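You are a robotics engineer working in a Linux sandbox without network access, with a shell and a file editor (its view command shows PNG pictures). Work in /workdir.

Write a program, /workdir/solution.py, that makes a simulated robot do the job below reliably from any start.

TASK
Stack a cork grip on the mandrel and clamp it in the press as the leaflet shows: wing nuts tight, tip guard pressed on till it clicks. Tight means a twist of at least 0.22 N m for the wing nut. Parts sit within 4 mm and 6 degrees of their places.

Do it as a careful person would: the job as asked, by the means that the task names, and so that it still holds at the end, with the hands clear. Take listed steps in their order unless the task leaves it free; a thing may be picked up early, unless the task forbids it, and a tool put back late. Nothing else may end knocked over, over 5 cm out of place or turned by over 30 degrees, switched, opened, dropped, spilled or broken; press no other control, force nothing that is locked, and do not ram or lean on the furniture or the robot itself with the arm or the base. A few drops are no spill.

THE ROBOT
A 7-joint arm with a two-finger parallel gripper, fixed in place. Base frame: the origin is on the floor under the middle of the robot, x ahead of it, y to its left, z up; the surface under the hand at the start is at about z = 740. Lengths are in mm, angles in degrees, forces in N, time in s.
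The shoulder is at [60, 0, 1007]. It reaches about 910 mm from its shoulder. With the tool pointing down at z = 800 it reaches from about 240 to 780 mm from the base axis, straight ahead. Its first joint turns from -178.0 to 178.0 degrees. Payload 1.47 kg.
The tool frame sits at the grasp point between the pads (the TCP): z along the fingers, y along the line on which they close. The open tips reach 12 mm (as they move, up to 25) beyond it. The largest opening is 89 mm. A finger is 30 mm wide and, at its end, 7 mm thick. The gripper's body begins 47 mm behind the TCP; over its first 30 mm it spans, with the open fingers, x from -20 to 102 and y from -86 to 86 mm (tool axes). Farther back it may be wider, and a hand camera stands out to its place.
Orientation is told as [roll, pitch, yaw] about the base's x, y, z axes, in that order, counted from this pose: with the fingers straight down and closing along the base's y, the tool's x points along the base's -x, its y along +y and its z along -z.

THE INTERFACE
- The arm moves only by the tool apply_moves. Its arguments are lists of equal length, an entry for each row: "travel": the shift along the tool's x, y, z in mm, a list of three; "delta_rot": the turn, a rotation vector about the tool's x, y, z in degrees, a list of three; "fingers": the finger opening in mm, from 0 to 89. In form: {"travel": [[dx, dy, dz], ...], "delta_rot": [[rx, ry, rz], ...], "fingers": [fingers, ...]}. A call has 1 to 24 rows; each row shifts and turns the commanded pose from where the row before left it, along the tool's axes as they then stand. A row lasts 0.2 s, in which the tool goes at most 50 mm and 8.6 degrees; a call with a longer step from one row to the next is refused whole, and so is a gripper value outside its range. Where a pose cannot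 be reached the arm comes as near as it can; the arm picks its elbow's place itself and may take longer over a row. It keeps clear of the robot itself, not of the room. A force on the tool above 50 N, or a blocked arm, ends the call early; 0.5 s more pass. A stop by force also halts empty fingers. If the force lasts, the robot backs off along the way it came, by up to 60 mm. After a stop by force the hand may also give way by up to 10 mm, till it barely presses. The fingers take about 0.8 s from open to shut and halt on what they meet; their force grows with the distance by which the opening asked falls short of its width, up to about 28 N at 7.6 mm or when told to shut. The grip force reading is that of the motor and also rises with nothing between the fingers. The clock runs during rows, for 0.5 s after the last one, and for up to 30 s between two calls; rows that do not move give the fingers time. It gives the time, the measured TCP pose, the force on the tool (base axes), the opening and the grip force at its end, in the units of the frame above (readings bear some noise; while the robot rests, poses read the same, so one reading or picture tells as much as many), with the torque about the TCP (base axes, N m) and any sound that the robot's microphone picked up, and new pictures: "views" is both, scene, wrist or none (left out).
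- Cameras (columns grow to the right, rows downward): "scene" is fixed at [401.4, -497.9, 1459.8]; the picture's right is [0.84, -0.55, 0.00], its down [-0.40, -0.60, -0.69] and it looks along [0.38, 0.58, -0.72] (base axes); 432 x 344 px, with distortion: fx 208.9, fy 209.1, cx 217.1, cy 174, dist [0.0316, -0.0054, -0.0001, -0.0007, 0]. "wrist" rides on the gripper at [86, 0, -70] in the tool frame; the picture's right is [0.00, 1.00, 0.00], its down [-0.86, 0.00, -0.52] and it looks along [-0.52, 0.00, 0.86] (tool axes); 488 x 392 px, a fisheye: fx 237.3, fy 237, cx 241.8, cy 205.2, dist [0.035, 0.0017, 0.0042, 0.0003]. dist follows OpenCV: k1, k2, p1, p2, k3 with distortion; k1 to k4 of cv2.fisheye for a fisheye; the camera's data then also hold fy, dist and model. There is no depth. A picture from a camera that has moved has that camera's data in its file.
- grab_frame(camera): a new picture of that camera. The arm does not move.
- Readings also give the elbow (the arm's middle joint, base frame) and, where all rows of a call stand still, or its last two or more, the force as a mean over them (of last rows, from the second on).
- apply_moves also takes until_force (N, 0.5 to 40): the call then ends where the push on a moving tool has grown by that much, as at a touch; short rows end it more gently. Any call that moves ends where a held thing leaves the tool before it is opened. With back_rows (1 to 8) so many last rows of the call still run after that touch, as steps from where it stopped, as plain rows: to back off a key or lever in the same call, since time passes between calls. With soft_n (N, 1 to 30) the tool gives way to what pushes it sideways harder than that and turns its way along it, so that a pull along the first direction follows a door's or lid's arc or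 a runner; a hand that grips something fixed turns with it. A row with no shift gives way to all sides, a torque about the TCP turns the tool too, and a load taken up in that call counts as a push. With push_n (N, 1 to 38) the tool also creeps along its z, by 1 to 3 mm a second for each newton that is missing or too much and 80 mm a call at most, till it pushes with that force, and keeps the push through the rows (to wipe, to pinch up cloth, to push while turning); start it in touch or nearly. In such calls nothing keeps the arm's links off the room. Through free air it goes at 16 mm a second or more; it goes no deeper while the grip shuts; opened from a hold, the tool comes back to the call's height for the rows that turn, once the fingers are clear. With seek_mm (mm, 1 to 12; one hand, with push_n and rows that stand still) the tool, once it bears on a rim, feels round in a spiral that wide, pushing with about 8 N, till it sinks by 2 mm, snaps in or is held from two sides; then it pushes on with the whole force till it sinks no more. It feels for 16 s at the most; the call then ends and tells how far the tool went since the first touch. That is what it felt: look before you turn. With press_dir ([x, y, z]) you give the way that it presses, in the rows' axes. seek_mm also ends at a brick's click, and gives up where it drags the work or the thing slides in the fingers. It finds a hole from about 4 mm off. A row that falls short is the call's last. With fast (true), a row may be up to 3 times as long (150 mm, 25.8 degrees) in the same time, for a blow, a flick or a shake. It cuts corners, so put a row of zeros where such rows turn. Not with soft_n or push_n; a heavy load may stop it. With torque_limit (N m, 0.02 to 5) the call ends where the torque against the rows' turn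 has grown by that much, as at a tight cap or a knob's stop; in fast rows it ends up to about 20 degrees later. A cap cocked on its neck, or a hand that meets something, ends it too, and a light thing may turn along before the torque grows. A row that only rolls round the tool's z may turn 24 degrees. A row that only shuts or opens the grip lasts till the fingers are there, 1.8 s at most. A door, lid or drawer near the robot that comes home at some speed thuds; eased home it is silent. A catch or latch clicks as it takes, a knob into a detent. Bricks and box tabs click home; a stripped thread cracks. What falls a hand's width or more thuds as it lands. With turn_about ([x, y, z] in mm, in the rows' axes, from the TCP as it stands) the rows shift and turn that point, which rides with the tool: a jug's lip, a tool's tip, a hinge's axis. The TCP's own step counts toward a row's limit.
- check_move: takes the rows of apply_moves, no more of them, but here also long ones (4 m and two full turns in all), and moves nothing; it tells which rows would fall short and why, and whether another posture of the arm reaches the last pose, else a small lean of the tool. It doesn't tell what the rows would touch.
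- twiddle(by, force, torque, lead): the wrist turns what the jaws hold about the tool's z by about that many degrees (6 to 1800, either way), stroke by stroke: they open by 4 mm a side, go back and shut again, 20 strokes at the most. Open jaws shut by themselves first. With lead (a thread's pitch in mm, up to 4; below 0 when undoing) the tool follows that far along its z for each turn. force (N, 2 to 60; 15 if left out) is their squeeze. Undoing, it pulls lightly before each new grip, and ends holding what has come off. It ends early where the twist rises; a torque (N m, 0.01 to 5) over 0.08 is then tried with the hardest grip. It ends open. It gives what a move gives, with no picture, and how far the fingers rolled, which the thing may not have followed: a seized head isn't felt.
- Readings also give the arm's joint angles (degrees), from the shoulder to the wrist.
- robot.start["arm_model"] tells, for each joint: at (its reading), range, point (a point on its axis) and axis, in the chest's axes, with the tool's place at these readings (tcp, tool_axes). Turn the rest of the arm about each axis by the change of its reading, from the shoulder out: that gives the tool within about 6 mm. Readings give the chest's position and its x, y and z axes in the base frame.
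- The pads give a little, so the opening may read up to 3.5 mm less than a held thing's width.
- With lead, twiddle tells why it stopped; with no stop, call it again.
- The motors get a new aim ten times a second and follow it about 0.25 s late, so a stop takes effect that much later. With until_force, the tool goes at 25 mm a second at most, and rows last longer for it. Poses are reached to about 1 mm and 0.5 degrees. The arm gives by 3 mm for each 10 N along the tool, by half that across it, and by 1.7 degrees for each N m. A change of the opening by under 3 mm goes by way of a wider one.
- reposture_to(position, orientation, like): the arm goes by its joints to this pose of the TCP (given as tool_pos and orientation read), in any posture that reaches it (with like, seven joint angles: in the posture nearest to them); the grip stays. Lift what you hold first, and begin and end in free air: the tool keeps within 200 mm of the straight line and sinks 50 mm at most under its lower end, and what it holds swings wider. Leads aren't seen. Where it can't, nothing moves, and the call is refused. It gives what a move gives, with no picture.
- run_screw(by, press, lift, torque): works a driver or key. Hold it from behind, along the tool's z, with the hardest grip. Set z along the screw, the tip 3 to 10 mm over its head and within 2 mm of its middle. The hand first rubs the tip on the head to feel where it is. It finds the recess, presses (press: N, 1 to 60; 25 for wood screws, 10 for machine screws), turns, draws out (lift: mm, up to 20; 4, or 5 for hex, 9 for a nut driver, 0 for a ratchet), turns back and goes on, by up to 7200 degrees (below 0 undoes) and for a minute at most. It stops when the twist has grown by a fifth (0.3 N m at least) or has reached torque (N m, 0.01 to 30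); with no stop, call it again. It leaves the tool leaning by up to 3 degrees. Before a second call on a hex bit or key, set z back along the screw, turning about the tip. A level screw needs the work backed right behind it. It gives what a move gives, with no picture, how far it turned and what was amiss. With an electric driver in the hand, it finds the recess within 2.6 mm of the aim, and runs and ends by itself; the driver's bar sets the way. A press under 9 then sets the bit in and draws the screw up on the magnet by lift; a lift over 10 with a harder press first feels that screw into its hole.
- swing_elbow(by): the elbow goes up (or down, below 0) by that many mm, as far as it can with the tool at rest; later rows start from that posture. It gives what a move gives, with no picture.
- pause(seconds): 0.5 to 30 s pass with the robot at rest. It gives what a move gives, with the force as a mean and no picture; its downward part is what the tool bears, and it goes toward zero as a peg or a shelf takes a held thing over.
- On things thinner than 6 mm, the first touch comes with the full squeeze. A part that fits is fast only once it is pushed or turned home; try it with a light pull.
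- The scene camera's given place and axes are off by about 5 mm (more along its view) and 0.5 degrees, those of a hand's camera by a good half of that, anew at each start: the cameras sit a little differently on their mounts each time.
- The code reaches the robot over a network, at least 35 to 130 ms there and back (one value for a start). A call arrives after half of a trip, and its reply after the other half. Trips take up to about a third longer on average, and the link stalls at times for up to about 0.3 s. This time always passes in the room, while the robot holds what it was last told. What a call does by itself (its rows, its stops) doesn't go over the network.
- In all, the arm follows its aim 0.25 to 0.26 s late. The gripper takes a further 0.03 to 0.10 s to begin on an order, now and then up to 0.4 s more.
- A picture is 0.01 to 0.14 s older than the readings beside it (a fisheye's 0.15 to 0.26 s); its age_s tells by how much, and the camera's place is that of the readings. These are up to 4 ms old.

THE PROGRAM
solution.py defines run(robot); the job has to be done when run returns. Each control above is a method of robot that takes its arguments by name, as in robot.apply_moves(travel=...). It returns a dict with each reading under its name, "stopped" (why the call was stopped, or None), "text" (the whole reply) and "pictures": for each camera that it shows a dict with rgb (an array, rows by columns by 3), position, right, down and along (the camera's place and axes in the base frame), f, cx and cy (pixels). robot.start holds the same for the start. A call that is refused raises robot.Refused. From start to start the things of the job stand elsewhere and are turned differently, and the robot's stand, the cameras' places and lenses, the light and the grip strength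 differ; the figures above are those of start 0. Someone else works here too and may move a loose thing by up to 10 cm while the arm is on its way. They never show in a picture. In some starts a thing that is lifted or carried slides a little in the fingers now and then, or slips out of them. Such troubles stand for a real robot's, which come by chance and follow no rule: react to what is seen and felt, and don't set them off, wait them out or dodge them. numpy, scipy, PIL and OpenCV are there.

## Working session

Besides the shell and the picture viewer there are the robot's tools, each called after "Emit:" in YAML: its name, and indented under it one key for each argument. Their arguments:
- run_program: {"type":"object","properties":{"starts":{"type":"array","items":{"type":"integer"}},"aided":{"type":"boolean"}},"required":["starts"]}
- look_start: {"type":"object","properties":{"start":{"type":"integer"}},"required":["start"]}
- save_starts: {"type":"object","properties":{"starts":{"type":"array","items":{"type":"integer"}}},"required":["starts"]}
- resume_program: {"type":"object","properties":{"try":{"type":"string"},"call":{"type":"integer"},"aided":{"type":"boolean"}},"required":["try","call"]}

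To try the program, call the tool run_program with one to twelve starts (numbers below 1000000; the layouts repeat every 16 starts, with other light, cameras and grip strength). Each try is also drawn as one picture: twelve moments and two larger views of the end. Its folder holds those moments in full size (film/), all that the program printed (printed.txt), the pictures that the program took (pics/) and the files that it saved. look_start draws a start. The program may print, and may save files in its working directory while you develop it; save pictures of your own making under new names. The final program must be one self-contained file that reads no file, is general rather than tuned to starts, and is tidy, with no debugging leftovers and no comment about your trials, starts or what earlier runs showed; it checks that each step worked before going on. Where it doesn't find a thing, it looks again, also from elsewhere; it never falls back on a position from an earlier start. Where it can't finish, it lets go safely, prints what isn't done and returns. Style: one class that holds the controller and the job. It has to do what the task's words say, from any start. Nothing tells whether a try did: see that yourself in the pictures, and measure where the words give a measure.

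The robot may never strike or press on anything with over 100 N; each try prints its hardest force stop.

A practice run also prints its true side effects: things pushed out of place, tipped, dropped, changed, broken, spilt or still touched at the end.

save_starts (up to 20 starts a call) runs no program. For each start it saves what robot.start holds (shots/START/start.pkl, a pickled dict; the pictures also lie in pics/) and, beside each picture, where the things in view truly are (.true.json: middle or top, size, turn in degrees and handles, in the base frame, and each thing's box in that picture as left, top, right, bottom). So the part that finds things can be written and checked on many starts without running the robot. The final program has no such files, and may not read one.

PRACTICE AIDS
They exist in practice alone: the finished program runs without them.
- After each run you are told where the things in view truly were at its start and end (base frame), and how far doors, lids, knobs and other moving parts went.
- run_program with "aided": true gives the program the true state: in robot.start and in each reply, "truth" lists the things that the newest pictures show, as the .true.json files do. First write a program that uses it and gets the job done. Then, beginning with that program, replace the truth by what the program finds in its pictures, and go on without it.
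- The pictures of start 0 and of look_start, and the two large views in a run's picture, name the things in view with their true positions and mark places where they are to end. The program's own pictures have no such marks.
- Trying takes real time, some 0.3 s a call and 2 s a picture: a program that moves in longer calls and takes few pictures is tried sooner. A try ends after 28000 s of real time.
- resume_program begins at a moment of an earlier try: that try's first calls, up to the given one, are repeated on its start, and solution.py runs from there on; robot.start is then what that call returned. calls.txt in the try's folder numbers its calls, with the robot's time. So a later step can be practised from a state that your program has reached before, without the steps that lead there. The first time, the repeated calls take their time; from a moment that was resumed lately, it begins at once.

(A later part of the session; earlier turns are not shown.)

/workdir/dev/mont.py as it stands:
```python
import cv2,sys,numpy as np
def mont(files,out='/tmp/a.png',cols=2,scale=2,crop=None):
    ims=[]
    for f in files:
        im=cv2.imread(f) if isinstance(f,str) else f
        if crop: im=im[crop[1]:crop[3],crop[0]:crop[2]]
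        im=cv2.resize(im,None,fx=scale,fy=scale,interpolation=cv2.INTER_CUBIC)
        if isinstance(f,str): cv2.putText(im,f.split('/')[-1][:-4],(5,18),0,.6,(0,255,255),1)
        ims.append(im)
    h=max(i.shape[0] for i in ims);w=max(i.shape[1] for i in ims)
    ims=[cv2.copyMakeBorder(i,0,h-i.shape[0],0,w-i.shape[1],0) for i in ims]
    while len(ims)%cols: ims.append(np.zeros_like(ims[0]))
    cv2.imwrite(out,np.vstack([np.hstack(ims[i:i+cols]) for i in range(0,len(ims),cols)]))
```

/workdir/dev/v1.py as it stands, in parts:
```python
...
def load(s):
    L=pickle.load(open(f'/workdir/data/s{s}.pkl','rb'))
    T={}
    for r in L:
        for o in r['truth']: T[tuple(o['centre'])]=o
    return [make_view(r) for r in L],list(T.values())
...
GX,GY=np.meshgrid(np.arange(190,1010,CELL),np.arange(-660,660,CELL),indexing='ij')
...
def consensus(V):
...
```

View /tmp/a.png

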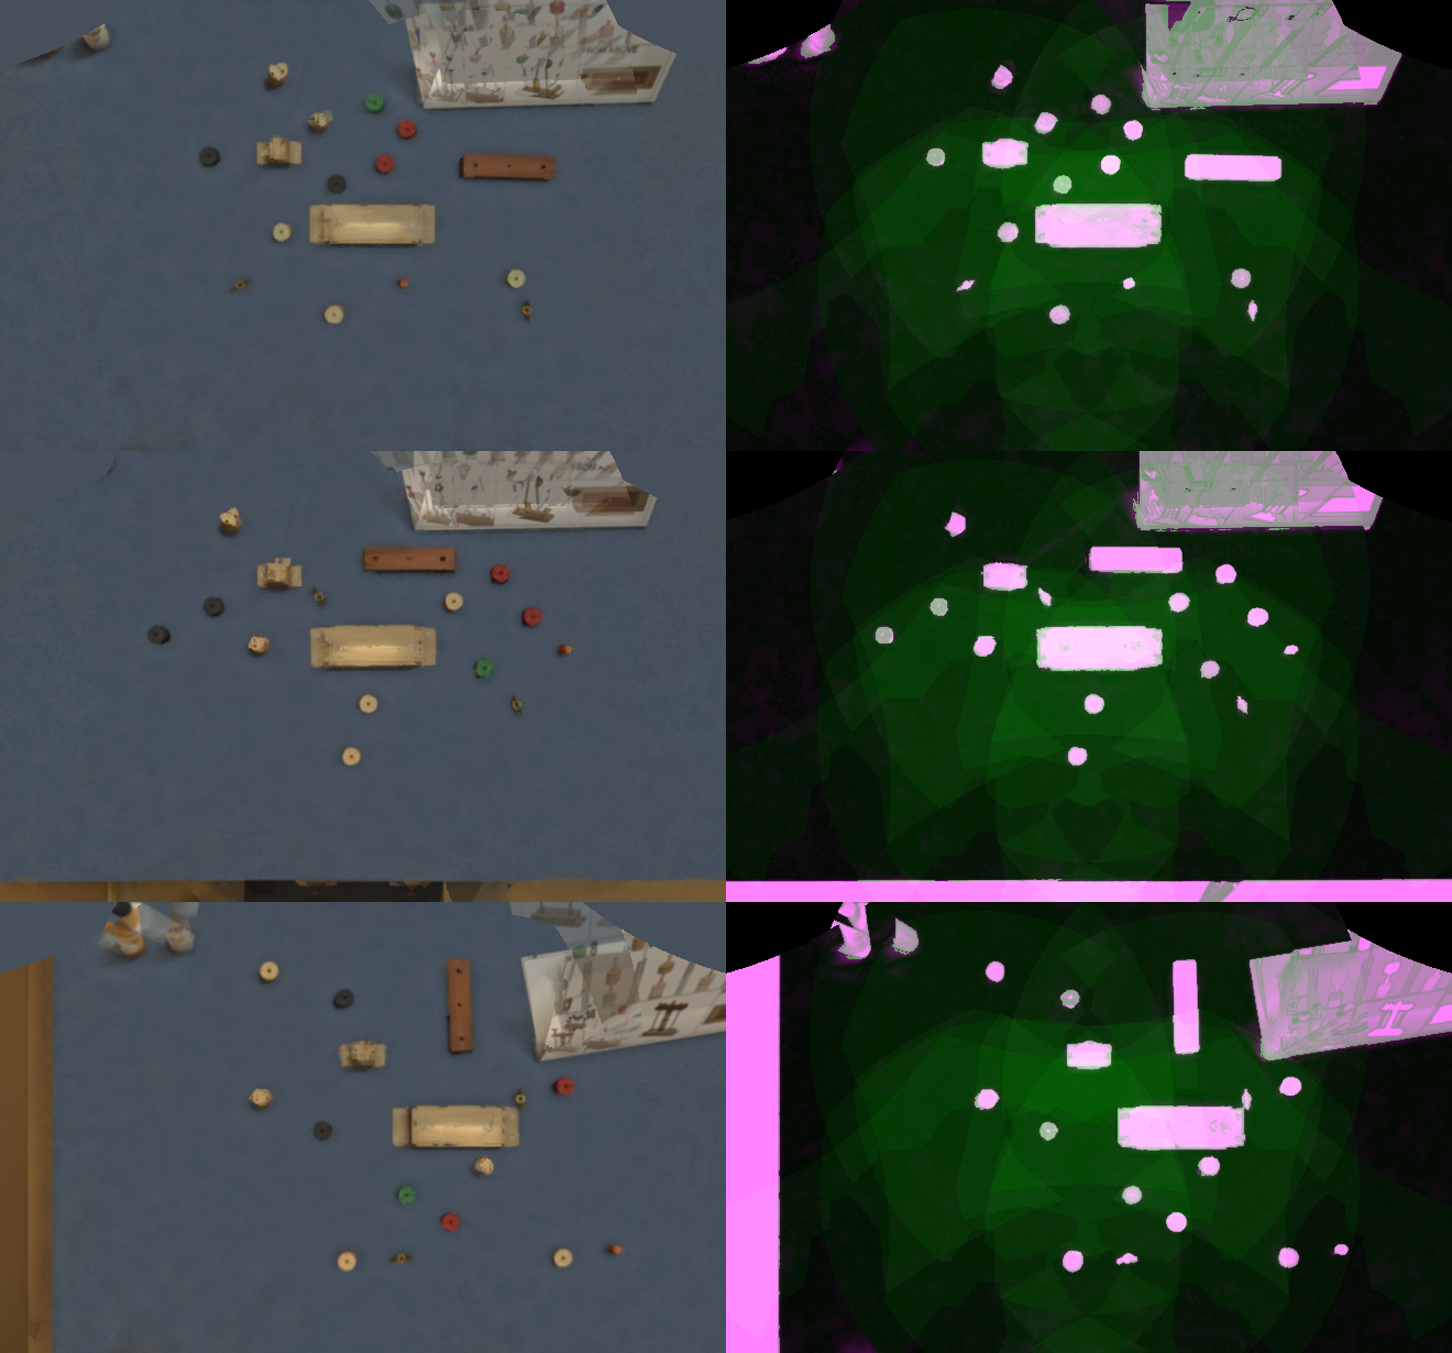

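```bash
cd /workdir/dev; python - <<'EOF'
from v1 import *
from mont import mont
import collections,glob
np.set_printoptions(precision=2,suppress=True)
F=collections.defaultdict(list)
for s in range(16):
    V,T=load(s); L,odd,n=consensus(V)
    for o in T:
        if 'leaflet' in o['name']: continue
        d=np.hypot(GX-o['centre'][0],GY-o['centre'][1]); r=6 if 'guard' in o['name'] else 8 if 'nut' in o['name'] else 12
        c=np.median(L[d<r],axis=0)
        F[o['name']].append([c.mean(),c[0]-c[1],c[1]-c[2],np.median(odd[d<r]),((odd>1)&(d<24)).sum()*4,n[d<r].min()])
for k,v in F.items(): v=np.array(v); print(k.ljust(16),'lo',v.min(0),'hi',v.max(0))
fs=sorted(glob.glob('../runs/022_start0/pics/*wrist.png')); print(len(fs),fs[:20:3])
mont([fs[0],fs[1],fs[7],fs[8],fs[9],fs[11],fs[12],fs[13]],cols=4,scale=1.55,crop=(120,90,370,350))
EOF
```

```text
steel mandrel    lo [   0.37    0.3     0.47    2.7  1780.      5.  ] hi [   0.46    0.32    0.49    2.82 1808.      7.  ]
black cork ring  lo [ -0.56   0.18   0.19   1.44 436.     3.  ] hi [ -0.45   0.22   0.23   1.75 912.     9.  ]
red cork ring    lo [ -0.27   0.98   0.29   4.62 688.     2.  ] hi [  -0.15    1.09    0.35    5.18 1104.      9.  ]
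plain cork ring  lo [  0.46   0.16   0.41   2.06 852.     2.  ] hi [   0.59    0.37    0.54    3.14 1204.      8.  ]
long cork ring   lo [  -0.09    0.24    0.44    2.32 1052.      2.  ] hi [   0.57    0.4     0.57    3.26 1360.      8.  ]
green cork ring  lo [ -0.17  -0.38   0.6    2.   576.     4.  ] hi [ -0.08  -0.33   0.66   2.29 988.     8.  ]
press bar        lo [  -0.13    0.54    0.54    3.52 1680.      3.  ] hi [   0.      0.63    0.61    4.27 1792.      8.  ]
wing nut         lo [ -0.26   0.16   0.2    1.35 248.     2.  ] hi [  0.06   0.38   0.7    3.73 568.     9.  ]
tip guard        lo [ -0.82   0.47   0.42   3.36 296.     2.  ] hi [  0.26   0.81   0.89   4.95 424.     8.  ]
epoxy resin bottle lo [   0.13    0.21    0.27    1.65 1392.      1.  ] hi [   0.37    0.26    0.31    1.87 1696.      3.  ]
epoxy hardener bottle lo [  0.21   0.25   0.19   1.83 984.     0.  ] hi [   0.31    0.3     0.34    1.99 1744.      2.  ]
27 ['../runs/022_start0/pics/538_wrist.png', '../runs/022_start0/pics/542_wrist.png', '../runs/022_start0/pics/545_wrist.png', '../runs/022_start0/pics/551_wrist.png', '../runs/022_start0/pics/560_wrist.png', '../runs/022_start0/pics/563_wrist.png', '../runs/022_start0/pics/566_wrist.png']
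```

View /tmp/a.png

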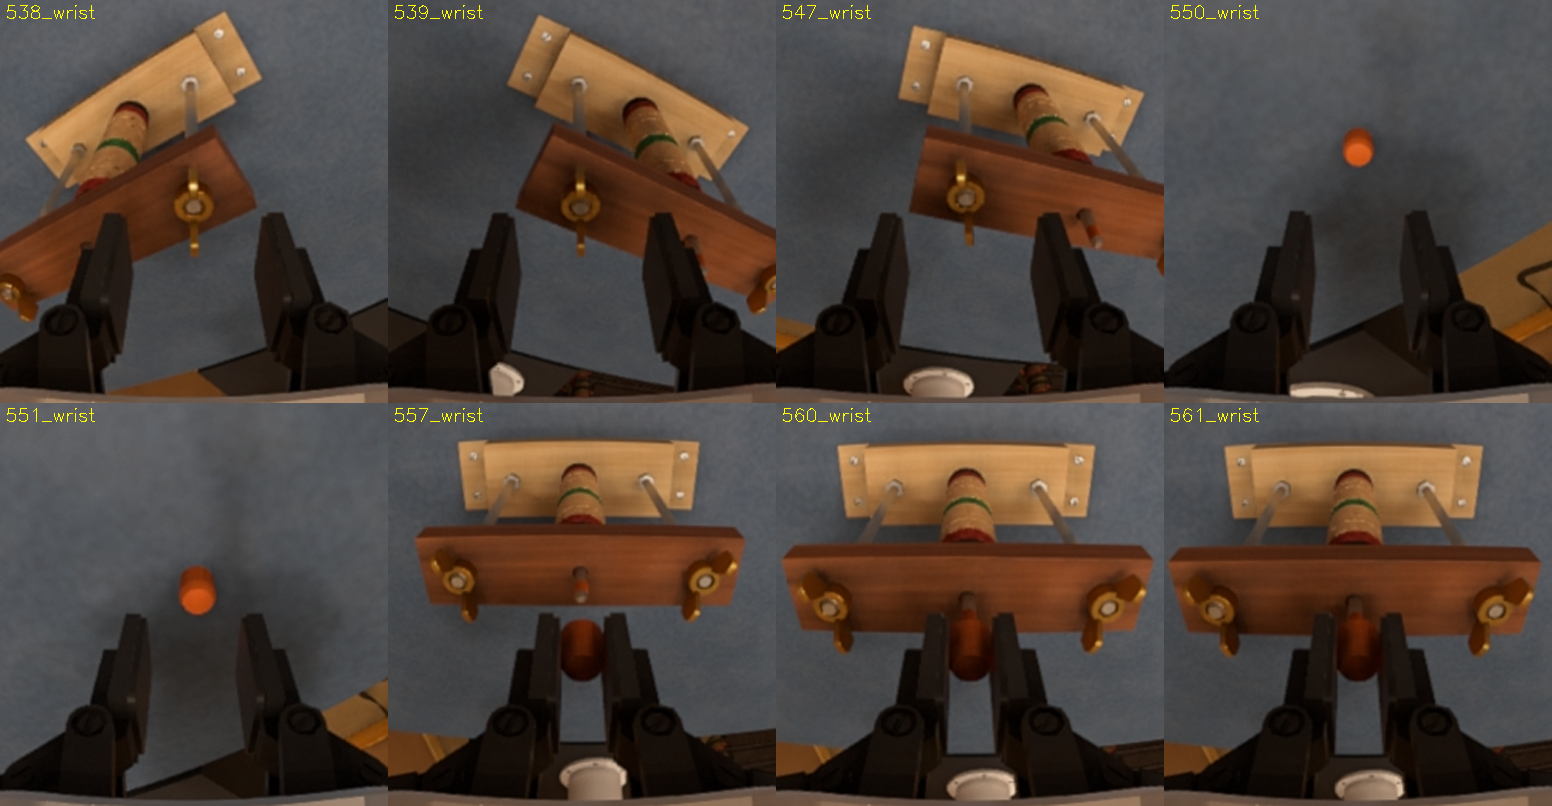

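```bash
cd /workdir; ls -la . dev data runs; cat dev/v1.py
```

```text
.:
total 40
drwxr-xr-x  8 agent agent 4096 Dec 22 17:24 .
drwxr-xr-x 22 root  root  4096 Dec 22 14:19 ..
drwxr-xr-x  2 agent agent 4096 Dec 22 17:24 data
drwxr-xr-x  2 agent agent 4096 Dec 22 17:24 dev
drwxr-xr-x  2 agent agent 4096 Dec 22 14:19 pics
drwxr-xr-x 40 agent agent 4096 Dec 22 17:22 runs
drwxr-xr-x 18 agent agent 4096 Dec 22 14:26 shots
-rw-r--r--  1 agent agent 6315 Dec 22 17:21 solution.py
drwxr-xr-x  3 agent agent 4096 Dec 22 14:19 start0

data:
total 81224
drwxr-xr-x 2 agent agent    4096 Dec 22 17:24 .
drwxr-xr-x 8 agent agent    4096 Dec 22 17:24 ..
-rw-r--r-- 1 agent agent 5195040 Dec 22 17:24 s0.pkl
-rw-r--r-- 1 agent agent 5195041 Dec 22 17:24 s1.pkl
-rw-r--r-- 1 agent agent 5194602 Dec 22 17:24 s10.pkl
-rw-r--r-- 1 agent agent 5195190 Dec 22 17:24 s11.pkl
-rw-r--r-- 1 agent agent 5194602 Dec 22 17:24 s12.pkl
-rw-r--r-- 1 agent agent 5194602 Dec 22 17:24 s13.pkl
-rw-r--r-- 1 agent agent 5194469 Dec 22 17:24 s14.pkl
-rw-r--r-- 1 agent agent 5194593 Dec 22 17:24 s15.pkl
-rw-r--r-- 1 agent agent 5194758 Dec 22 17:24 s2.pkl
-rw-r--r-- 1 agent agent 5194595 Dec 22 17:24 s3.pkl
-rw-r--r-- 1 agent agent 5194326 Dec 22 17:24 s4.pkl
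-rw-r--r-- 1 agent agent 5194765 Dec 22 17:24 s5.pkl
-rw-r--r-- 1 agent agent 5194891 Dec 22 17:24 s6.pkl
-rw-r--r-- 1 agent agent 5194759 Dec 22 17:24 s7.pkl
-rw-r--r-- 1 agent agent 5194899 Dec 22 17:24 s8.pkl
-rw-r--r-- 1 agent agent 5194892 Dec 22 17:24 s9.pkl

dev:
total 44
drwxr-xr-x 2 agent agent 4096 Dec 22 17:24 .
drwxr-xr-x 8 agent agent 4096 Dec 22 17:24 ..
-rw-r--r-- 1 agent agent 3293 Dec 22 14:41 ba0.py
-rw-r--r-- 1 agent agent  368 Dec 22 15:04 band.py
-rw-r--r-- 1 agent agent 3247 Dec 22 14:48 base.py
-rw-r--r-- 1 agent agent 1791 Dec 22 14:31 cam.py
-rw-r--r-- 1 agent agent 1127 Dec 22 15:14 exp.py
-rw-r--r-- 1 agent agent 2164 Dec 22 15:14 fit0.py
-rw-r--r-- 1 agent agent  715 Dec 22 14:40 mont.py
-rw-r--r-- 1 agent agent 1546 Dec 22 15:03 side.py
-rw-r--r-- 1 agent agent 3593 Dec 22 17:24 v1.py

runs:
total 160
drwxr-xr-x 40 agent agent 4096 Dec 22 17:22 .
drwxr-xr-x  8 agent agent 4096 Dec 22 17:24 ..
drwxr-xr-x  3 agent agent 4096 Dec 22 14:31 002_start3
drwxr-xr-x  4 agent agent 4096 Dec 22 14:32 003_start0
drwxr-xr-x  4 agent agent 4096 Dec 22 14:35 004_start0
drwxr-xr-x  4 agent agent 4096 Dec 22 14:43 005_start0
drwxr-xr-x  4 agent agent 4096 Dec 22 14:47 006_start0
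drwxr-xr-x  4 agent agent 4096 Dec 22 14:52 007_start0
drwxr-xr-x  4 agent agent 4096 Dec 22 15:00 008_start0
drwxr-xr-x  4 agent agent 4096 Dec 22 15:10 009_start0
drwxr-xr-x  4 agent agent 4096 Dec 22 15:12 010_start0
drwxr-xr-x  4 agent agent 4096 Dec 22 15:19 011_start0
drwxr-xr-x  4 agent agent 4096 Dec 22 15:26 012_start0
drwxr-xr-x  4 agent agent 4096 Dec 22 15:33 013_start0
drwxr-xr-x  4 agent agent 4096 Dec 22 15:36 014_start0
drwxr-xr-x  4 agent agent 4096 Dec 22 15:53 015_start0
drwxr-xr-x  4 agent agent 4096 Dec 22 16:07 016_start0
drwxr-xr-x  4 agent agent 4096 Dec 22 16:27 017_start0
drwxr-xr-x  4 agent agent 4096 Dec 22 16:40 018_start0
drwxr-xr-x  4 agent agent 4096 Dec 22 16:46 019_start0
drwxr-xr-x  4 agent agent 4096 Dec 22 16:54 020_start0
drwxr-xr-x  4 agent agent 4096 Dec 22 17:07 021_start0
drwxr-xr-x  4 agent agent 4096 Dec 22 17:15 022_start0
drwxr-xr-x  4 agent agent 4096 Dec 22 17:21 023_start0
drwxr-xr-x  4 agent agent 4096 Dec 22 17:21 023_start1
drwxr-xr-x  4 agent agent 4096 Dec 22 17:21 023_start2
drwxr-xr-x  4 agent agent 4096 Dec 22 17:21 023_start3
drwxr-xr-x  4 agent agent 4096 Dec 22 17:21 023_start4
drwxr-xr-x  4 agent agent 4096 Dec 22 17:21 023_start5
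drwxr-xr-x  4 agent agent 4096 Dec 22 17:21 023_start6
drwxr-xr-x  4 agent agent 4096 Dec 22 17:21 023_start7
drwxr-xr-x  4 agent agent 4096 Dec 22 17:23 024_start10
drwxr-xr-x  4 agent agent 4096 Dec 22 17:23 024_start11
drwxr-xr-x  4 agent agent 4096 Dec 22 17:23 024_start12
drwxr-xr-x  4 agent agent 4096 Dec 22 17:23 024_start13
drwxr-xr-x  4 agent agent 4096 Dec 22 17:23 024_start14
drwxr-xr-x  4 agent agent 4096 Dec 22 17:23 024_start15
drwxr-xr-x  4 agent agent 4096 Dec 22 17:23 024_start5
drwxr-xr-x  4 agent agent 4096 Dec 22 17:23 024_start8
drwxr-xr-x  4 agent agent 4096 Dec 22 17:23 024_start9
import numpy as np, cv2, pickle
from types import SimpleNamespace as Thing
from scipy.spatial.transform import Rotation
TABLE=740.
DOWN=np.diag([-1.,1.,-1.])
def turn(v): return Rotation.from_rotvec(v,degrees=True).as_matrix()
MOUNT_P=np.array([86.15,0,-69.65]); MOUNT_R=Rotation.from_euler('xyz',[0.06,31.13,-89.97],degrees=True).as_matrix()
def make_view(r):
    d=r['pictures']['wrist']
    v=Thing(rgb=d['rgb'],f=np.array([d['f'],d['fy']]),c=np.array([d['cx'],d['cy']]),k=np.array(d['dist']),p=np.array(r['tool_pos']),R=np.array([d['right'],d['down'],d['along']]).T@MOUNT_R,gap=r['finger_gap'])
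    place(v,np.zeros(6)); return v
def place(v,x):
    v.eye=v.p+v.R@(MOUNT_P+x[:3]); v.axes=turn(x[3:6])@MOUNT_R@v.R.T
def project(v,P):
    q=(P-v.eye)@v.axes.T; r=np.hypot(q[...,0],q[...,1]); t=np.arctan2(r,q[...,2]); t2=t*t
    t=t*(1+t2*(v.k[0]+t2*(v.k[1]+t2*(v.k[2]+t2*v.k[3]))))
    return q[...,:2]*(t/np.maximum(r,1e-9))[...,None]*v.f+v.c
def tip_z(gap): return 55*np.sqrt(1-((gap/2-8.2)/55)**2)-30
def hand_boxes(gap):
    g=gap/2; t=tip_z(gap); w=min(86,g+46)
    B=[[-37,37,-52,52,-160,-47],[-57,-30,-17,17,-122,-82],[72,105,-22,22,-100,-65],[30,90,-20,20,-150,-90]]
    for s in (1,-1):
        for x,a,b,z0,z1 in [(15,g,g+7.5,t-14,t),(15,g,g+15,t-42,t-14),(16,g+5,g+27,t-55,t-33),(16,g+12,w,-75,t-50)]:
            B.append([-x,x,*sorted((s*a,s*b)),z0,z1])
    return np.array(B,float)
def hand_mask(v):
    m=np.zeros(v.rgb.shape[:2],np.uint8)
    g=np.stack(np.meshgrid(*[np.linspace(0,1,5)]*3),-1).reshape(-1,3)
    B=hand_boxes(v.gap)
    for b in B[4:]:
        uv=project(v,(b[::2]+g*(b[1::2]-b[::2]))@v.R.T+v.p)
        cv2.fillConvexPoly(m,cv2.convexHull(uv.astype(np.int32)),1)
    uv=project(v,np.array([0,0,-20.])@v.R.T+v.p)
    m[335:]=1
    return cv2.dilate(m,np.ones((5,5),np.uint8))
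def load(s):
    L=pickle.load(open(f'/workdir/data/s{s}.pkl','rb'))
    T={}
    for r in L:
        for o in r['truth']: T[tuple(o['centre'])]=o
    return [make_view(r) for r in L],list(T.values())
CELL=2.
GX,GY=np.meshgrid(np.arange(190,1010,CELL),np.arange(-660,660,CELL),indexing='ij')
def sample(img,uv,mode=cv2.INTER_LINEAR):
    return cv2.remap(img,uv.astype(np.float32),None,mode,borderMode=cv2.BORDER_REPLICATE)
def clear_pixels(v):
    h,w=v.rgb.shape[:2]; Y,X=np.mgrid[:h,:w]
    ok=(hand_mask(v)==0)&(np.hypot(X-v.c[0],Y-v.c[1])<255)
    ok[0]=ok[-1]=False; ok[:,0]=ok[:,-1]=False
    return ok
def overhead(v,z=750.):
    P=np.dstack([GX,GY,np.full_like(GX,z)]); uv=project(v,P)
    d=P-v.eye; steep=-d[...,2]/np.linalg.norm(d,axis=-1)
    ok=(sample(clear_pixels(v).astype(np.uint8),uv,cv2.INTER_NEAREST)>0)&(steep>.6)
    L=np.log(sample(cv2.GaussianBlur(v.rgb.astype(np.float32),(0,0),.6),uv)+8)
    core=ok&(GX>280)&(GX<880)&(abs(GY)<500)
    L-=np.median(L[core],axis=0)
    chroma=L-L.mean(-1,keepdims=True)
    hue=np.linalg.norm(chroma,axis=-1)
    w=(ok&(hue<.12)).astype(np.float32); light=L.mean(-1)
    blur=lambda a:cv2.blur(cv2.blur(a,(25,25)),(25,25))
    level=blur(light*w)/(blur(w)+1e-3)
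    L-=level[...,None]
    odd=np.maximum(hue/.2,abs(light-level)/.3)
    return L,odd,ok,steep
def consensus(V):
    M=[overhead(v) for v in V]
    ok=np.array([m[2] for m in M]); n=ok.sum(0)
    odd=np.sort(np.where(ok,[m[1] for m in M],99),axis=0)
    odd=np.take_along_axis(odd,((n-1).clip(0)//3)[None],0)[0]; odd[n==0]=0
    L=np.sort(np.where(ok[...,None],[m[0] for m in M],99),axis=0)
    L=(np.take_along_axis(L,((n-1).clip(0)//2)[None,...,None],0)[0]+np.take_along_axis(L,(n//2).clip(0,len(V)-1)[None,...,None],0)[0])/2; L[n==0]=0
    return L,odd,n
```

```bash
cd /workdir; cat dev/cam.py dev/base.py dev/exp.py dev/fit0.py dev/ba0.py dev/band.py dev/mont.py
```

```text
import numpy as np, cv2, json
class Cam:
    def __init__(s,d):
        s.p=np.array(d['position'],float); s.R=np.array([d['right'],d['down'],d['along']],float)
        s.f=np.array([d['f'],d.get('fy',d['f'])]); s.c=np.array([d['cx'],d['cy']]); s.k=np.array(d['dist'],float); s.fish=d['model']=='fisheye'
        s.K=np.array([[s.f[0],0,s.c[0]],[0,s.f[1],s.c[1]],[0,0,1]])
    def proj(s,P):
        P=np.asarray(P,float); q=(P-s.p)@s.R.T
        if s.fish:
            r=np.hypot(q[...,0],q[...,1]); t=np.arctan2(r,q[...,2]); t2=t*t
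            td=t*(1+t2*(s.k[0]+t2*(s.k[1]+t2*(s.k[2]+t2*s.k[3]))))
            return q[...,:2]*(td/np.maximum(r,1e-9))[...,None]*s.f+s.c
        x=q[...,0]/q[...,2];y=q[...,1]/q[...,2];r2=x*x+y*y;k=s.k
        g=1+r2*(k[0]+r2*(k[1]+r2*k[4]))
        return np.stack([x*g+2*k[2]*x*y+k[3]*(r2+2*x*x),y*g+k[2]*(r2+2*y*y)+2*k[3]*x*y],-1)*s.f+s.c
    def ray(s,uv):
        uv=np.asarray(uv,float)
        if s.fish:
            m=(uv-s.c)/s.f; td=np.linalg.norm(m,axis=-1); t=td.copy()
            for _ in range(12):
                t2=t*t; t=td/(1+t2*(s.k[0]+t2*(s.k[1]+t2*(s.k[2]+t2*s.k[3]))))
            d=np.concatenate([m*(np.sin(t)/np.maximum(td,1e-9))[...,None],np.cos(t)[...,None]],-1)
        else:
            m=cv2.undistortPoints(uv.reshape(-1,1,2),s.K,s.k).reshape(uv.shape)
            d=np.concatenate([m,np.ones(m.shape[:-1]+(1,))],-1); d/=np.linalg.norm(d,axis=-1,keepdims=True)
        return d@s.R
    def hit(s,uv,z):
        d=s.ray(uv); return s.p+d*((z-s.p[2])/d[...,2])[...,None]
def load(path):
    return Cam(json.load(open(path+'.json'))), cv2.imread(path+'.png')
def tri(pairs):
    A=np.zeros((3,3));b=np.zeros(3)
    for c,uv in pairs:
        d=c.ray(uv);M=np.eye(3)-np.outer(d,d);A+=M;b+=M@c.p
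    return np.linalg.solve(A,b)
import numpy as np, cv2, time, os, pickle
from scipy.spatial.transform import Rotation as Rot
np.set_printoptions(precision=2,suppress=True)
R0=np.diag([-1.,1.,-1.])
def ori(roll=0,pitch=0,yaw=0):
    return Rot.from_euler('xyz',[roll,pitch,yaw],degrees=True).as_matrix()@R0
def hand(psi,tilt=0): return Rot.from_euler('ZY',[psi,-tilt],degrees=True).as_matrix()@np.diag([1.,-1,-1])
class B:
    def __init__(s,robot,gap=89.):
        s.robot=robot; s.take(robot.start); s.gap=gap; s.cp,s.cR=s.p.copy(),s.R.copy()
    def take(s,r):
        s.r=r; s.p=np.array(r['tool_pos'],float); s.R=ori(*r['orientation'])
        if r['stopped'] or np.linalg.norm(s.p-getattr(s,'cp',s.p))>4: s.cp,s.cR=s.p.copy(),s.R.copy()
        if any('out of reach' in k for k in r): s.show('OUT'); raise SystemError('reach')
        return r
    def show(s,tag=''):
        r=s.r
        extra={k:v for k,v in r.items() if 'stopped in' not in k and k not in ('stopped','text','t','tool_pos','orientation','force','torque','finger_gap','grip_force','joint angles','elbow','chest position','chest axes','truth','pictures','arm_model',"joints allow a turn about the tool's z of")}
        print(tag,'t',r['t'],r['tool_pos'],r['orientation'],'F',r['force'],'T',r['torque'],'gap',r['finger_gap'],r['grip_force'],(r['stopped'] or '')[:50],extra or '')
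    def truth(s,*names):
        for o in s.r.get('truth',[]):
            if any(n in o['name'] for n in names): print('    ',o['name'],o['centre'],o['yaw'],o['tilt'],o['foot_top_z'])
    def repo(s,p,R,like):
        o=Rot.from_matrix(R@R0.T).as_euler('xyz',degrees=True)
        s.take(s.robot.reposture_to(position=[float(x) for x in p],orientation=[float(x) for x in o],like=like)); s.cp,s.cR=np.array(p,float),R
    def go(s,p,R=None,gap=None,views='none',step=45,still=0,**k):
        if R is None: R=s.cR
        if gap is not None: s.gap=float(gap)
        rv=Rot.from_matrix(s.cR.T@R).as_rotvec(degrees=True); d=np.array(p,float)-s.cp
        n=int(max(1,np.ceil(np.linalg.norm(d)/step),np.ceil(np.linalg.norm(rv)/8)))
        tr=[];ro=[];Rc=s.cR
        for i in range(n):
            tr.append((Rc.T@d/n).tolist()); ro.append((rv/n).tolist()); Rc=Rc@Rot.from_rotvec(rv/n,degrees=True).as_matrix()
        tr+= [[0,0,0]]*still; ro+=[[0,0,0]]*still
        while tr:
            if len(tr)<=24: s.cp,s.cR=np.array(p,float),R
            last=len(tr)<=24
            s.take(s.robot.apply_moves(travel=tr[:24],delta_rot=ro[:24],fingers=[s.gap]*len(tr[:24]),views=views if last else 'none',**k))
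            tr,ro=tr[24:],ro[24:]
            if s.r['stopped']: break
        return s.r
    def fine(s,p,R,n=3,tol=.15,verbose=False):
        p=np.array(p,float)
        for i in range(n):
            e=p-s.p; rv=Rot.from_matrix(R@s.R.T).as_rotvec()
            if verbose: print('  err',e,np.degrees(rv))
            if np.linalg.norm(e)<tol and np.linalg.norm(rv)<.002: break
            s.go(s.cp+e,Rot.from_rotvec(rv).as_matrix()@s.cR)
    def by(s,d,**k): return s.go(s.cp+np.array(d,float),**k)
    def hold(s,n=3,**k):
        if 'gap' in k: s.gap=float(k.pop('gap'))
        k.setdefault('views','none')
        return s.take(s.robot.apply_moves(travel=[[0,0,0]]*n,delta_rot=[[0,0,0]]*n,fingers=[s.gap]*n,**k))
XC=np.array([-1.98,2.37,-7.57,0.13,-0.18,-0.27])
def view(b):
    d=b.r['pictures']['wrist']; c=Cam(d); c.p=c.p+XC[:3]@c.R; c.R=Rot.from_rotvec(XC[3:6],degrees=True).as_matrix()@c.R
    return c,d['rgb'][...,::-1]
def grasp_pose(xy,psi,th,low=741.5,tip=24.5):
    R=hand(psi,th); c=min(15,2/max(np.tan(np.radians(th)),1e-3))
    h=np.array([np.cos(np.radians(psi)),np.sin(np.radians(psi)),0])
    return np.array([xy[0],xy[1],low])-c*h-R@np.array([-15,0,tip]),R
Rm=Rot.from_euler('xyz',[0.06,31.13,-89.97],degrees=True).as_matrix()
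def toolcam(b):
    d=b.r['pictures']['wrist']; c=Cam(d); c.R=Rm.copy(); c.p=np.array([86.15,0,-69.65]); c.p=c.p+XC[:3]@c.R; c.R=Rot.from_rotvec(XC[3:6],degrees=True).as_matrix()@c.R
    return c,d['rgb'][...,::-1]
def peck(b,T,R,off,offs=((0,0),(1.2,0),(-1.2,0),(0,1.2),(0,-1.2),(2.4,0),(-2.4,0)),f=3,depth=12,need=5):
    for d in offs:
        p=T+[d[0],d[1],3]-R@off
        b.go(p,R); b.fine(p,R,n=1)
        b.by([0,0,-depth],step=1,until_force=f); print(d,'at',b.p+b.R@off,b.r['force'])
        if (b.p+b.R@off)[2]<T[2]-need: return True
        b.by([0,0,5])
    raise SystemError('no')
def circle(r,z,n,c=(0,0),a0=0,a1=2*np.pi):
    a=a0+(np.arange(n)+.5)*(a1-a0)/n
    return np.stack([c[0]+r*np.cos(a),c[1]+r*np.sin(a),np.full(n,z),-np.sin(a),np.cos(a),0*a],1)
def line(p,q,n):
    p,q=np.array(p,float),np.array(q,float); t=(np.arange(n)[:,None]+.5)/n
    return np.hstack([p+t*(q-p),np.tile((q-p)/np.linalg.norm(q-p),(n,1))])
def ring_edges(eye,h,r=15.9,hole=3.3):
    a=np.arctan2(eye[1],eye[0]); d=np.hypot(eye[0],eye[1]); E=[circle(r,h,60),circle(hole,h,24)]
    if d>r*1.3:
        w=np.arccos(r/d); E.append(circle(r,0,24,a0=a-w,a1=a+w))
    return np.vstack(E)
def sample(img,uv):
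    return cv2.remap(img,uv.reshape(-1,uv.shape[-2],2).astype(np.float32),None,cv2.INTER_CUBIC,borderMode=cv2.BORDER_REPLICATE)
def fit(c,im,edges,t,R,span,frame=np.eye(3)):
    L=cv2.GaussianBlur(np.sqrt(im.astype(np.float32)+4),(0,0),.5)
    span=np.array(span,float); rng=np.random.default_rng(0)
    E=edges(R.T@(c.p-t)); P=E[:,:3]@R.T+t
    tg=c.proj(P+.1*E[:,3:]@R.T)-c.proj(P); n=np.stack([-tg[:,1],tg[:,0]],1)/np.linalg.norm(tg,axis=1,keepdims=True)
    def score(X,d):
        Rk=Rot.from_rotvec(X[:,3:]@frame.T,degrees=True).as_matrix()@R
        uv=c.proj(np.einsum('kij,nj->kni',Rk,E[:,:3])+(t+X[:,:3]@frame.T)[:,None])
        g=np.linalg.norm(sample(L,uv+n*d)-sample(L,uv-n*d),axis=-1)
        return np.sqrt(g+.1).mean(1)
    X=rng.uniform(-1,1,(1500,6))*span
    for i in range(9):
        s=score(X,1.5 if i<2 else .9); o=np.argsort(-s)[:25]; best=X[o]
        X=np.vstack([best,rng.multivariate_normal(best[:12].mean(0),np.cov(best.T)*1.3+np.diag((span*.004)**2),250)])
    x=best[:10].mean(0)
    return t+frame@x[:3],Rot.from_rotvec(frame@x[3:],degrees=True).as_matrix()@R,s.max(),x
def draw(c,im,edges,t,R,k=5,size=45,gain=1.6):
    E=edges(R.T@(c.p-t)); uv=c.proj(E[:,:3]@R.T+t); m=np.round((uv.min(0)+uv.max(0))/2).astype(int)
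    w=cv2.getRectSubPix(np.ascontiguousarray(im),(2*size+1,2*size+1),(float(m[0]),float(m[1])))
    w=cv2.resize(cv2.convertScaleAbs(w,alpha=gain),None,fx=k,fy=k,interpolation=cv2.INTER_CUBIC)
    for p in (uv-m+size+.5)*k-.5: cv2.circle(w,(int(p[0]*8),int(p[1]*8)),8,(0,255,0),-1,cv2.LINE_AA,3)
    return w
from cam import *
from scipy.optimize import least_squares
from scipy.spatial.transform import Rotation as Rot
import copy
np.set_printoptions(precision=2,suppress=True)
D='../runs/004_start0/pics/%03d_wrist'
V={i:load(D%i) for i in (9,10,11,15,16,20,24,28,32)}
pts={'hole':[603,30,760],'p1':[497,28,752.7],'p2':[606,233,752.7],'p3':[766,159,752.7],'l1':[444,-3,765.4],'l2':[689,83,765.4],'g':[721,-28,752.7],'r':[418,-94,752.7],'b0':[521,-184,755],'b1':[521+58.7,-184+12.5,755],'b2':[521-58.7,-184-12.5,755]}
def adj(c,x):
    c=copy.copy(c); c.p=c.p+x[:3]@c.R; c.R=Rot.from_rotvec(x[3:6],degrees=True).as_matrix()@c.R
    if len(x)>6: c.f=c.f*(1+x[6]/100)
    return c
def dark(im,uv,r):
    g=im[...,1:].astype(float).max(-1)
    x,y=int(round(uv[0])),int(round(uv[1])); s=int(r*1.2+4)
    if x<s+12 or y<s+12 or x>487-s-12 or y>391-s-12: return None
    gb=cv2.GaussianBlur(g,(0,0),r*.5)-cv2.GaussianBlur(g,(0,0),r*1.3)
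    w=gb[y-s:y+s+1,x-s:x+s+1]; j,i=np.unravel_index(w.argmin(),w.shape); c=np.array([x-s+i,y-s+j],float)
    Y,X=np.mgrid[:392,:488]
    for _ in range(4):
        d=np.hypot(X-c[0],Y-c[1]); bg=np.median(g[(d>r+1.5)&(d<r+3)]); lo=g[d<r].min()
        if lo>bg*.7: return None
        m=d<r+2; wt=np.clip((bg-g[m])/(bg-lo)-.25,0,.5); c=np.array([X[m]@wt,Y[m]@wt])/wt.sum()
    return c
x=np.zeros(7); names=list(pts); P=np.array([pts[n] for n in names],float)
for it in range(3):
    obs=[]
    for i,(c,im) in V.items():
        a=adj(c,x)
        for k in range(len(P)):
            uv=a.proj(P[k]); r=3.5*237/np.linalg.norm(P[k]-a.p)
            if uv[1]>240 and it==0 or uv[1]>330: continue
            o=dark(im,uv,r)
            if o is not None and np.linalg.norm(o-uv)<(7 if it==0 else 2): obs.append((i,k,o))
    def res(v):
        Q=v[7:].reshape(-1,3); A={i:adj(V[i][0],v[:7]) for i in V}
        return np.concatenate([A[i].proj(Q[k])-o for i,k,o in obs]+[v[:3]/30,v[3:6]/3,v[6:7]/3,(Q-P).ravel()/100])
    s=least_squares(res,np.r_[x,P.ravel()],loss='soft_l1',f_scale=.3); x=s.x[:7]; P=s.x[7:].reshape(-1,3)
    r=s.fun[:2*len(obs)].reshape(-1,2); print(len(obs),x,np.median(np.linalg.norm(r,axis=1)))
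for k,n in enumerate(names): print(n,P[k],pts[n],sum(o[1]==k for o in obs))
for i in V: print(i,r[[o[0]==i for o in obs]].mean(0),r[[o[0]==i for o in obs]].std(0))
A={i:adj(V[i][0],x) for i in V}
def T(l):
    pr=[(A[i],np.array(uv)) for i,uv in l]; p=tri(pr); return p,[a.proj(p)-uv for a,uv in pr]
f=lambda x,y,ox,oy,s=1.7:((x-ox)/s-.5+.5/s,(y-oy)/s-.5+.5/s)
print('postL',T([(9,f(273,366,0,0)),(10,f(1057,301,830,0)),(11,f(422,1143,0,666)),(15,f(1234,881,830,666))]))
print('postR',T([(9,f(558,365,0,0)),(10,f(1436,299,830,0)),(11,f(426,885,0,666)),(15,f(1238,1143,830,666))]))
np.save('/tmp/x0.npy',x)
# ortho of base top
ims=[]
for i,z in ((10,P[0,2]),(11,P[0,2]),(32,755),(24,752.7)):
    cx,cy={10:(603,30),11:(603,30),32:(521,-184),24:(606,200)}[i]
    a,b=np.meshgrid(np.arange(-125,125,.25),np.arange(-45,45,.25))
    if i==32: Q=np.stack([cx+a*np.cos(.21)+b*np.sin(.21),cy+a*np.sin(.21)-b*np.cos(.21),z+0*a],-1)
    else: Q=np.stack([cx+b,cy+a,z+0*a],-1)
    w=cv2.remap(V[i][1],A[i].proj(Q).astype(np.float32),None,cv2.INTER_CUBIC)
    w[::40,::4]=(0,255,0); w[::4,20::40]=(0,255,0)
    ims.append(w)
cv2.imwrite('/tmp/a.png',np.vstack(ims))
def band(c,im,xy,z=948.7):
    uv=c.proj([xy[0],xy[1],z]); x,y=int(uv[0]),int(uv[1]); s=13
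    w=im[y-s:y+s+1,x-s:x+s+1].astype(float)+4
    o=np.log(w[...,2]/w[...,1]); m=np.clip(o-(o.max()*.6),0,None)
    Y,X=np.mgrid[y-s:y+s+1,x-s:x+s+1]
    uv=np.array([(X*m).sum(),(Y*m).sum()])/m.sum()
    p=c.hit(uv,z); d=p-c.p; d[2]=0; d/=np.linalg.norm(d)
    return p+d*2.5
import cv2,sys,numpy as np
def mont(files,out='/tmp/a.png',cols=2,scale=2,crop=None):
    ims=[]
    for f in files:
        im=cv2.imread(f) if isinstance(f,str) else f
        if crop: im=im[crop[1]:crop[3],crop[0]:crop[2]]
        im=cv2.resize(im,None,fx=scale,fy=scale,interpolation=cv2.INTER_CUBIC)
        if isinstance(f,str): cv2.putText(im,f.split('/')[-1][:-4],(5,18),0,.6,(0,255,255),1)
        ims.append(im)
    h=max(i.shape[0] for i in ims);w=max(i.shape[1] for i in ims)
    ims=[cv2.copyMakeBorder(i,0,h-i.shape[0],0,w-i.shape[1],0) for i in ims]
    while len(ims)%cols: ims.append(np.zeros_like(ims[0]))
    cv2.imwrite(out,np.vstack([np.hstack(ims[i:i+cols]) for i in range(0,len(ims),cols)]))
```

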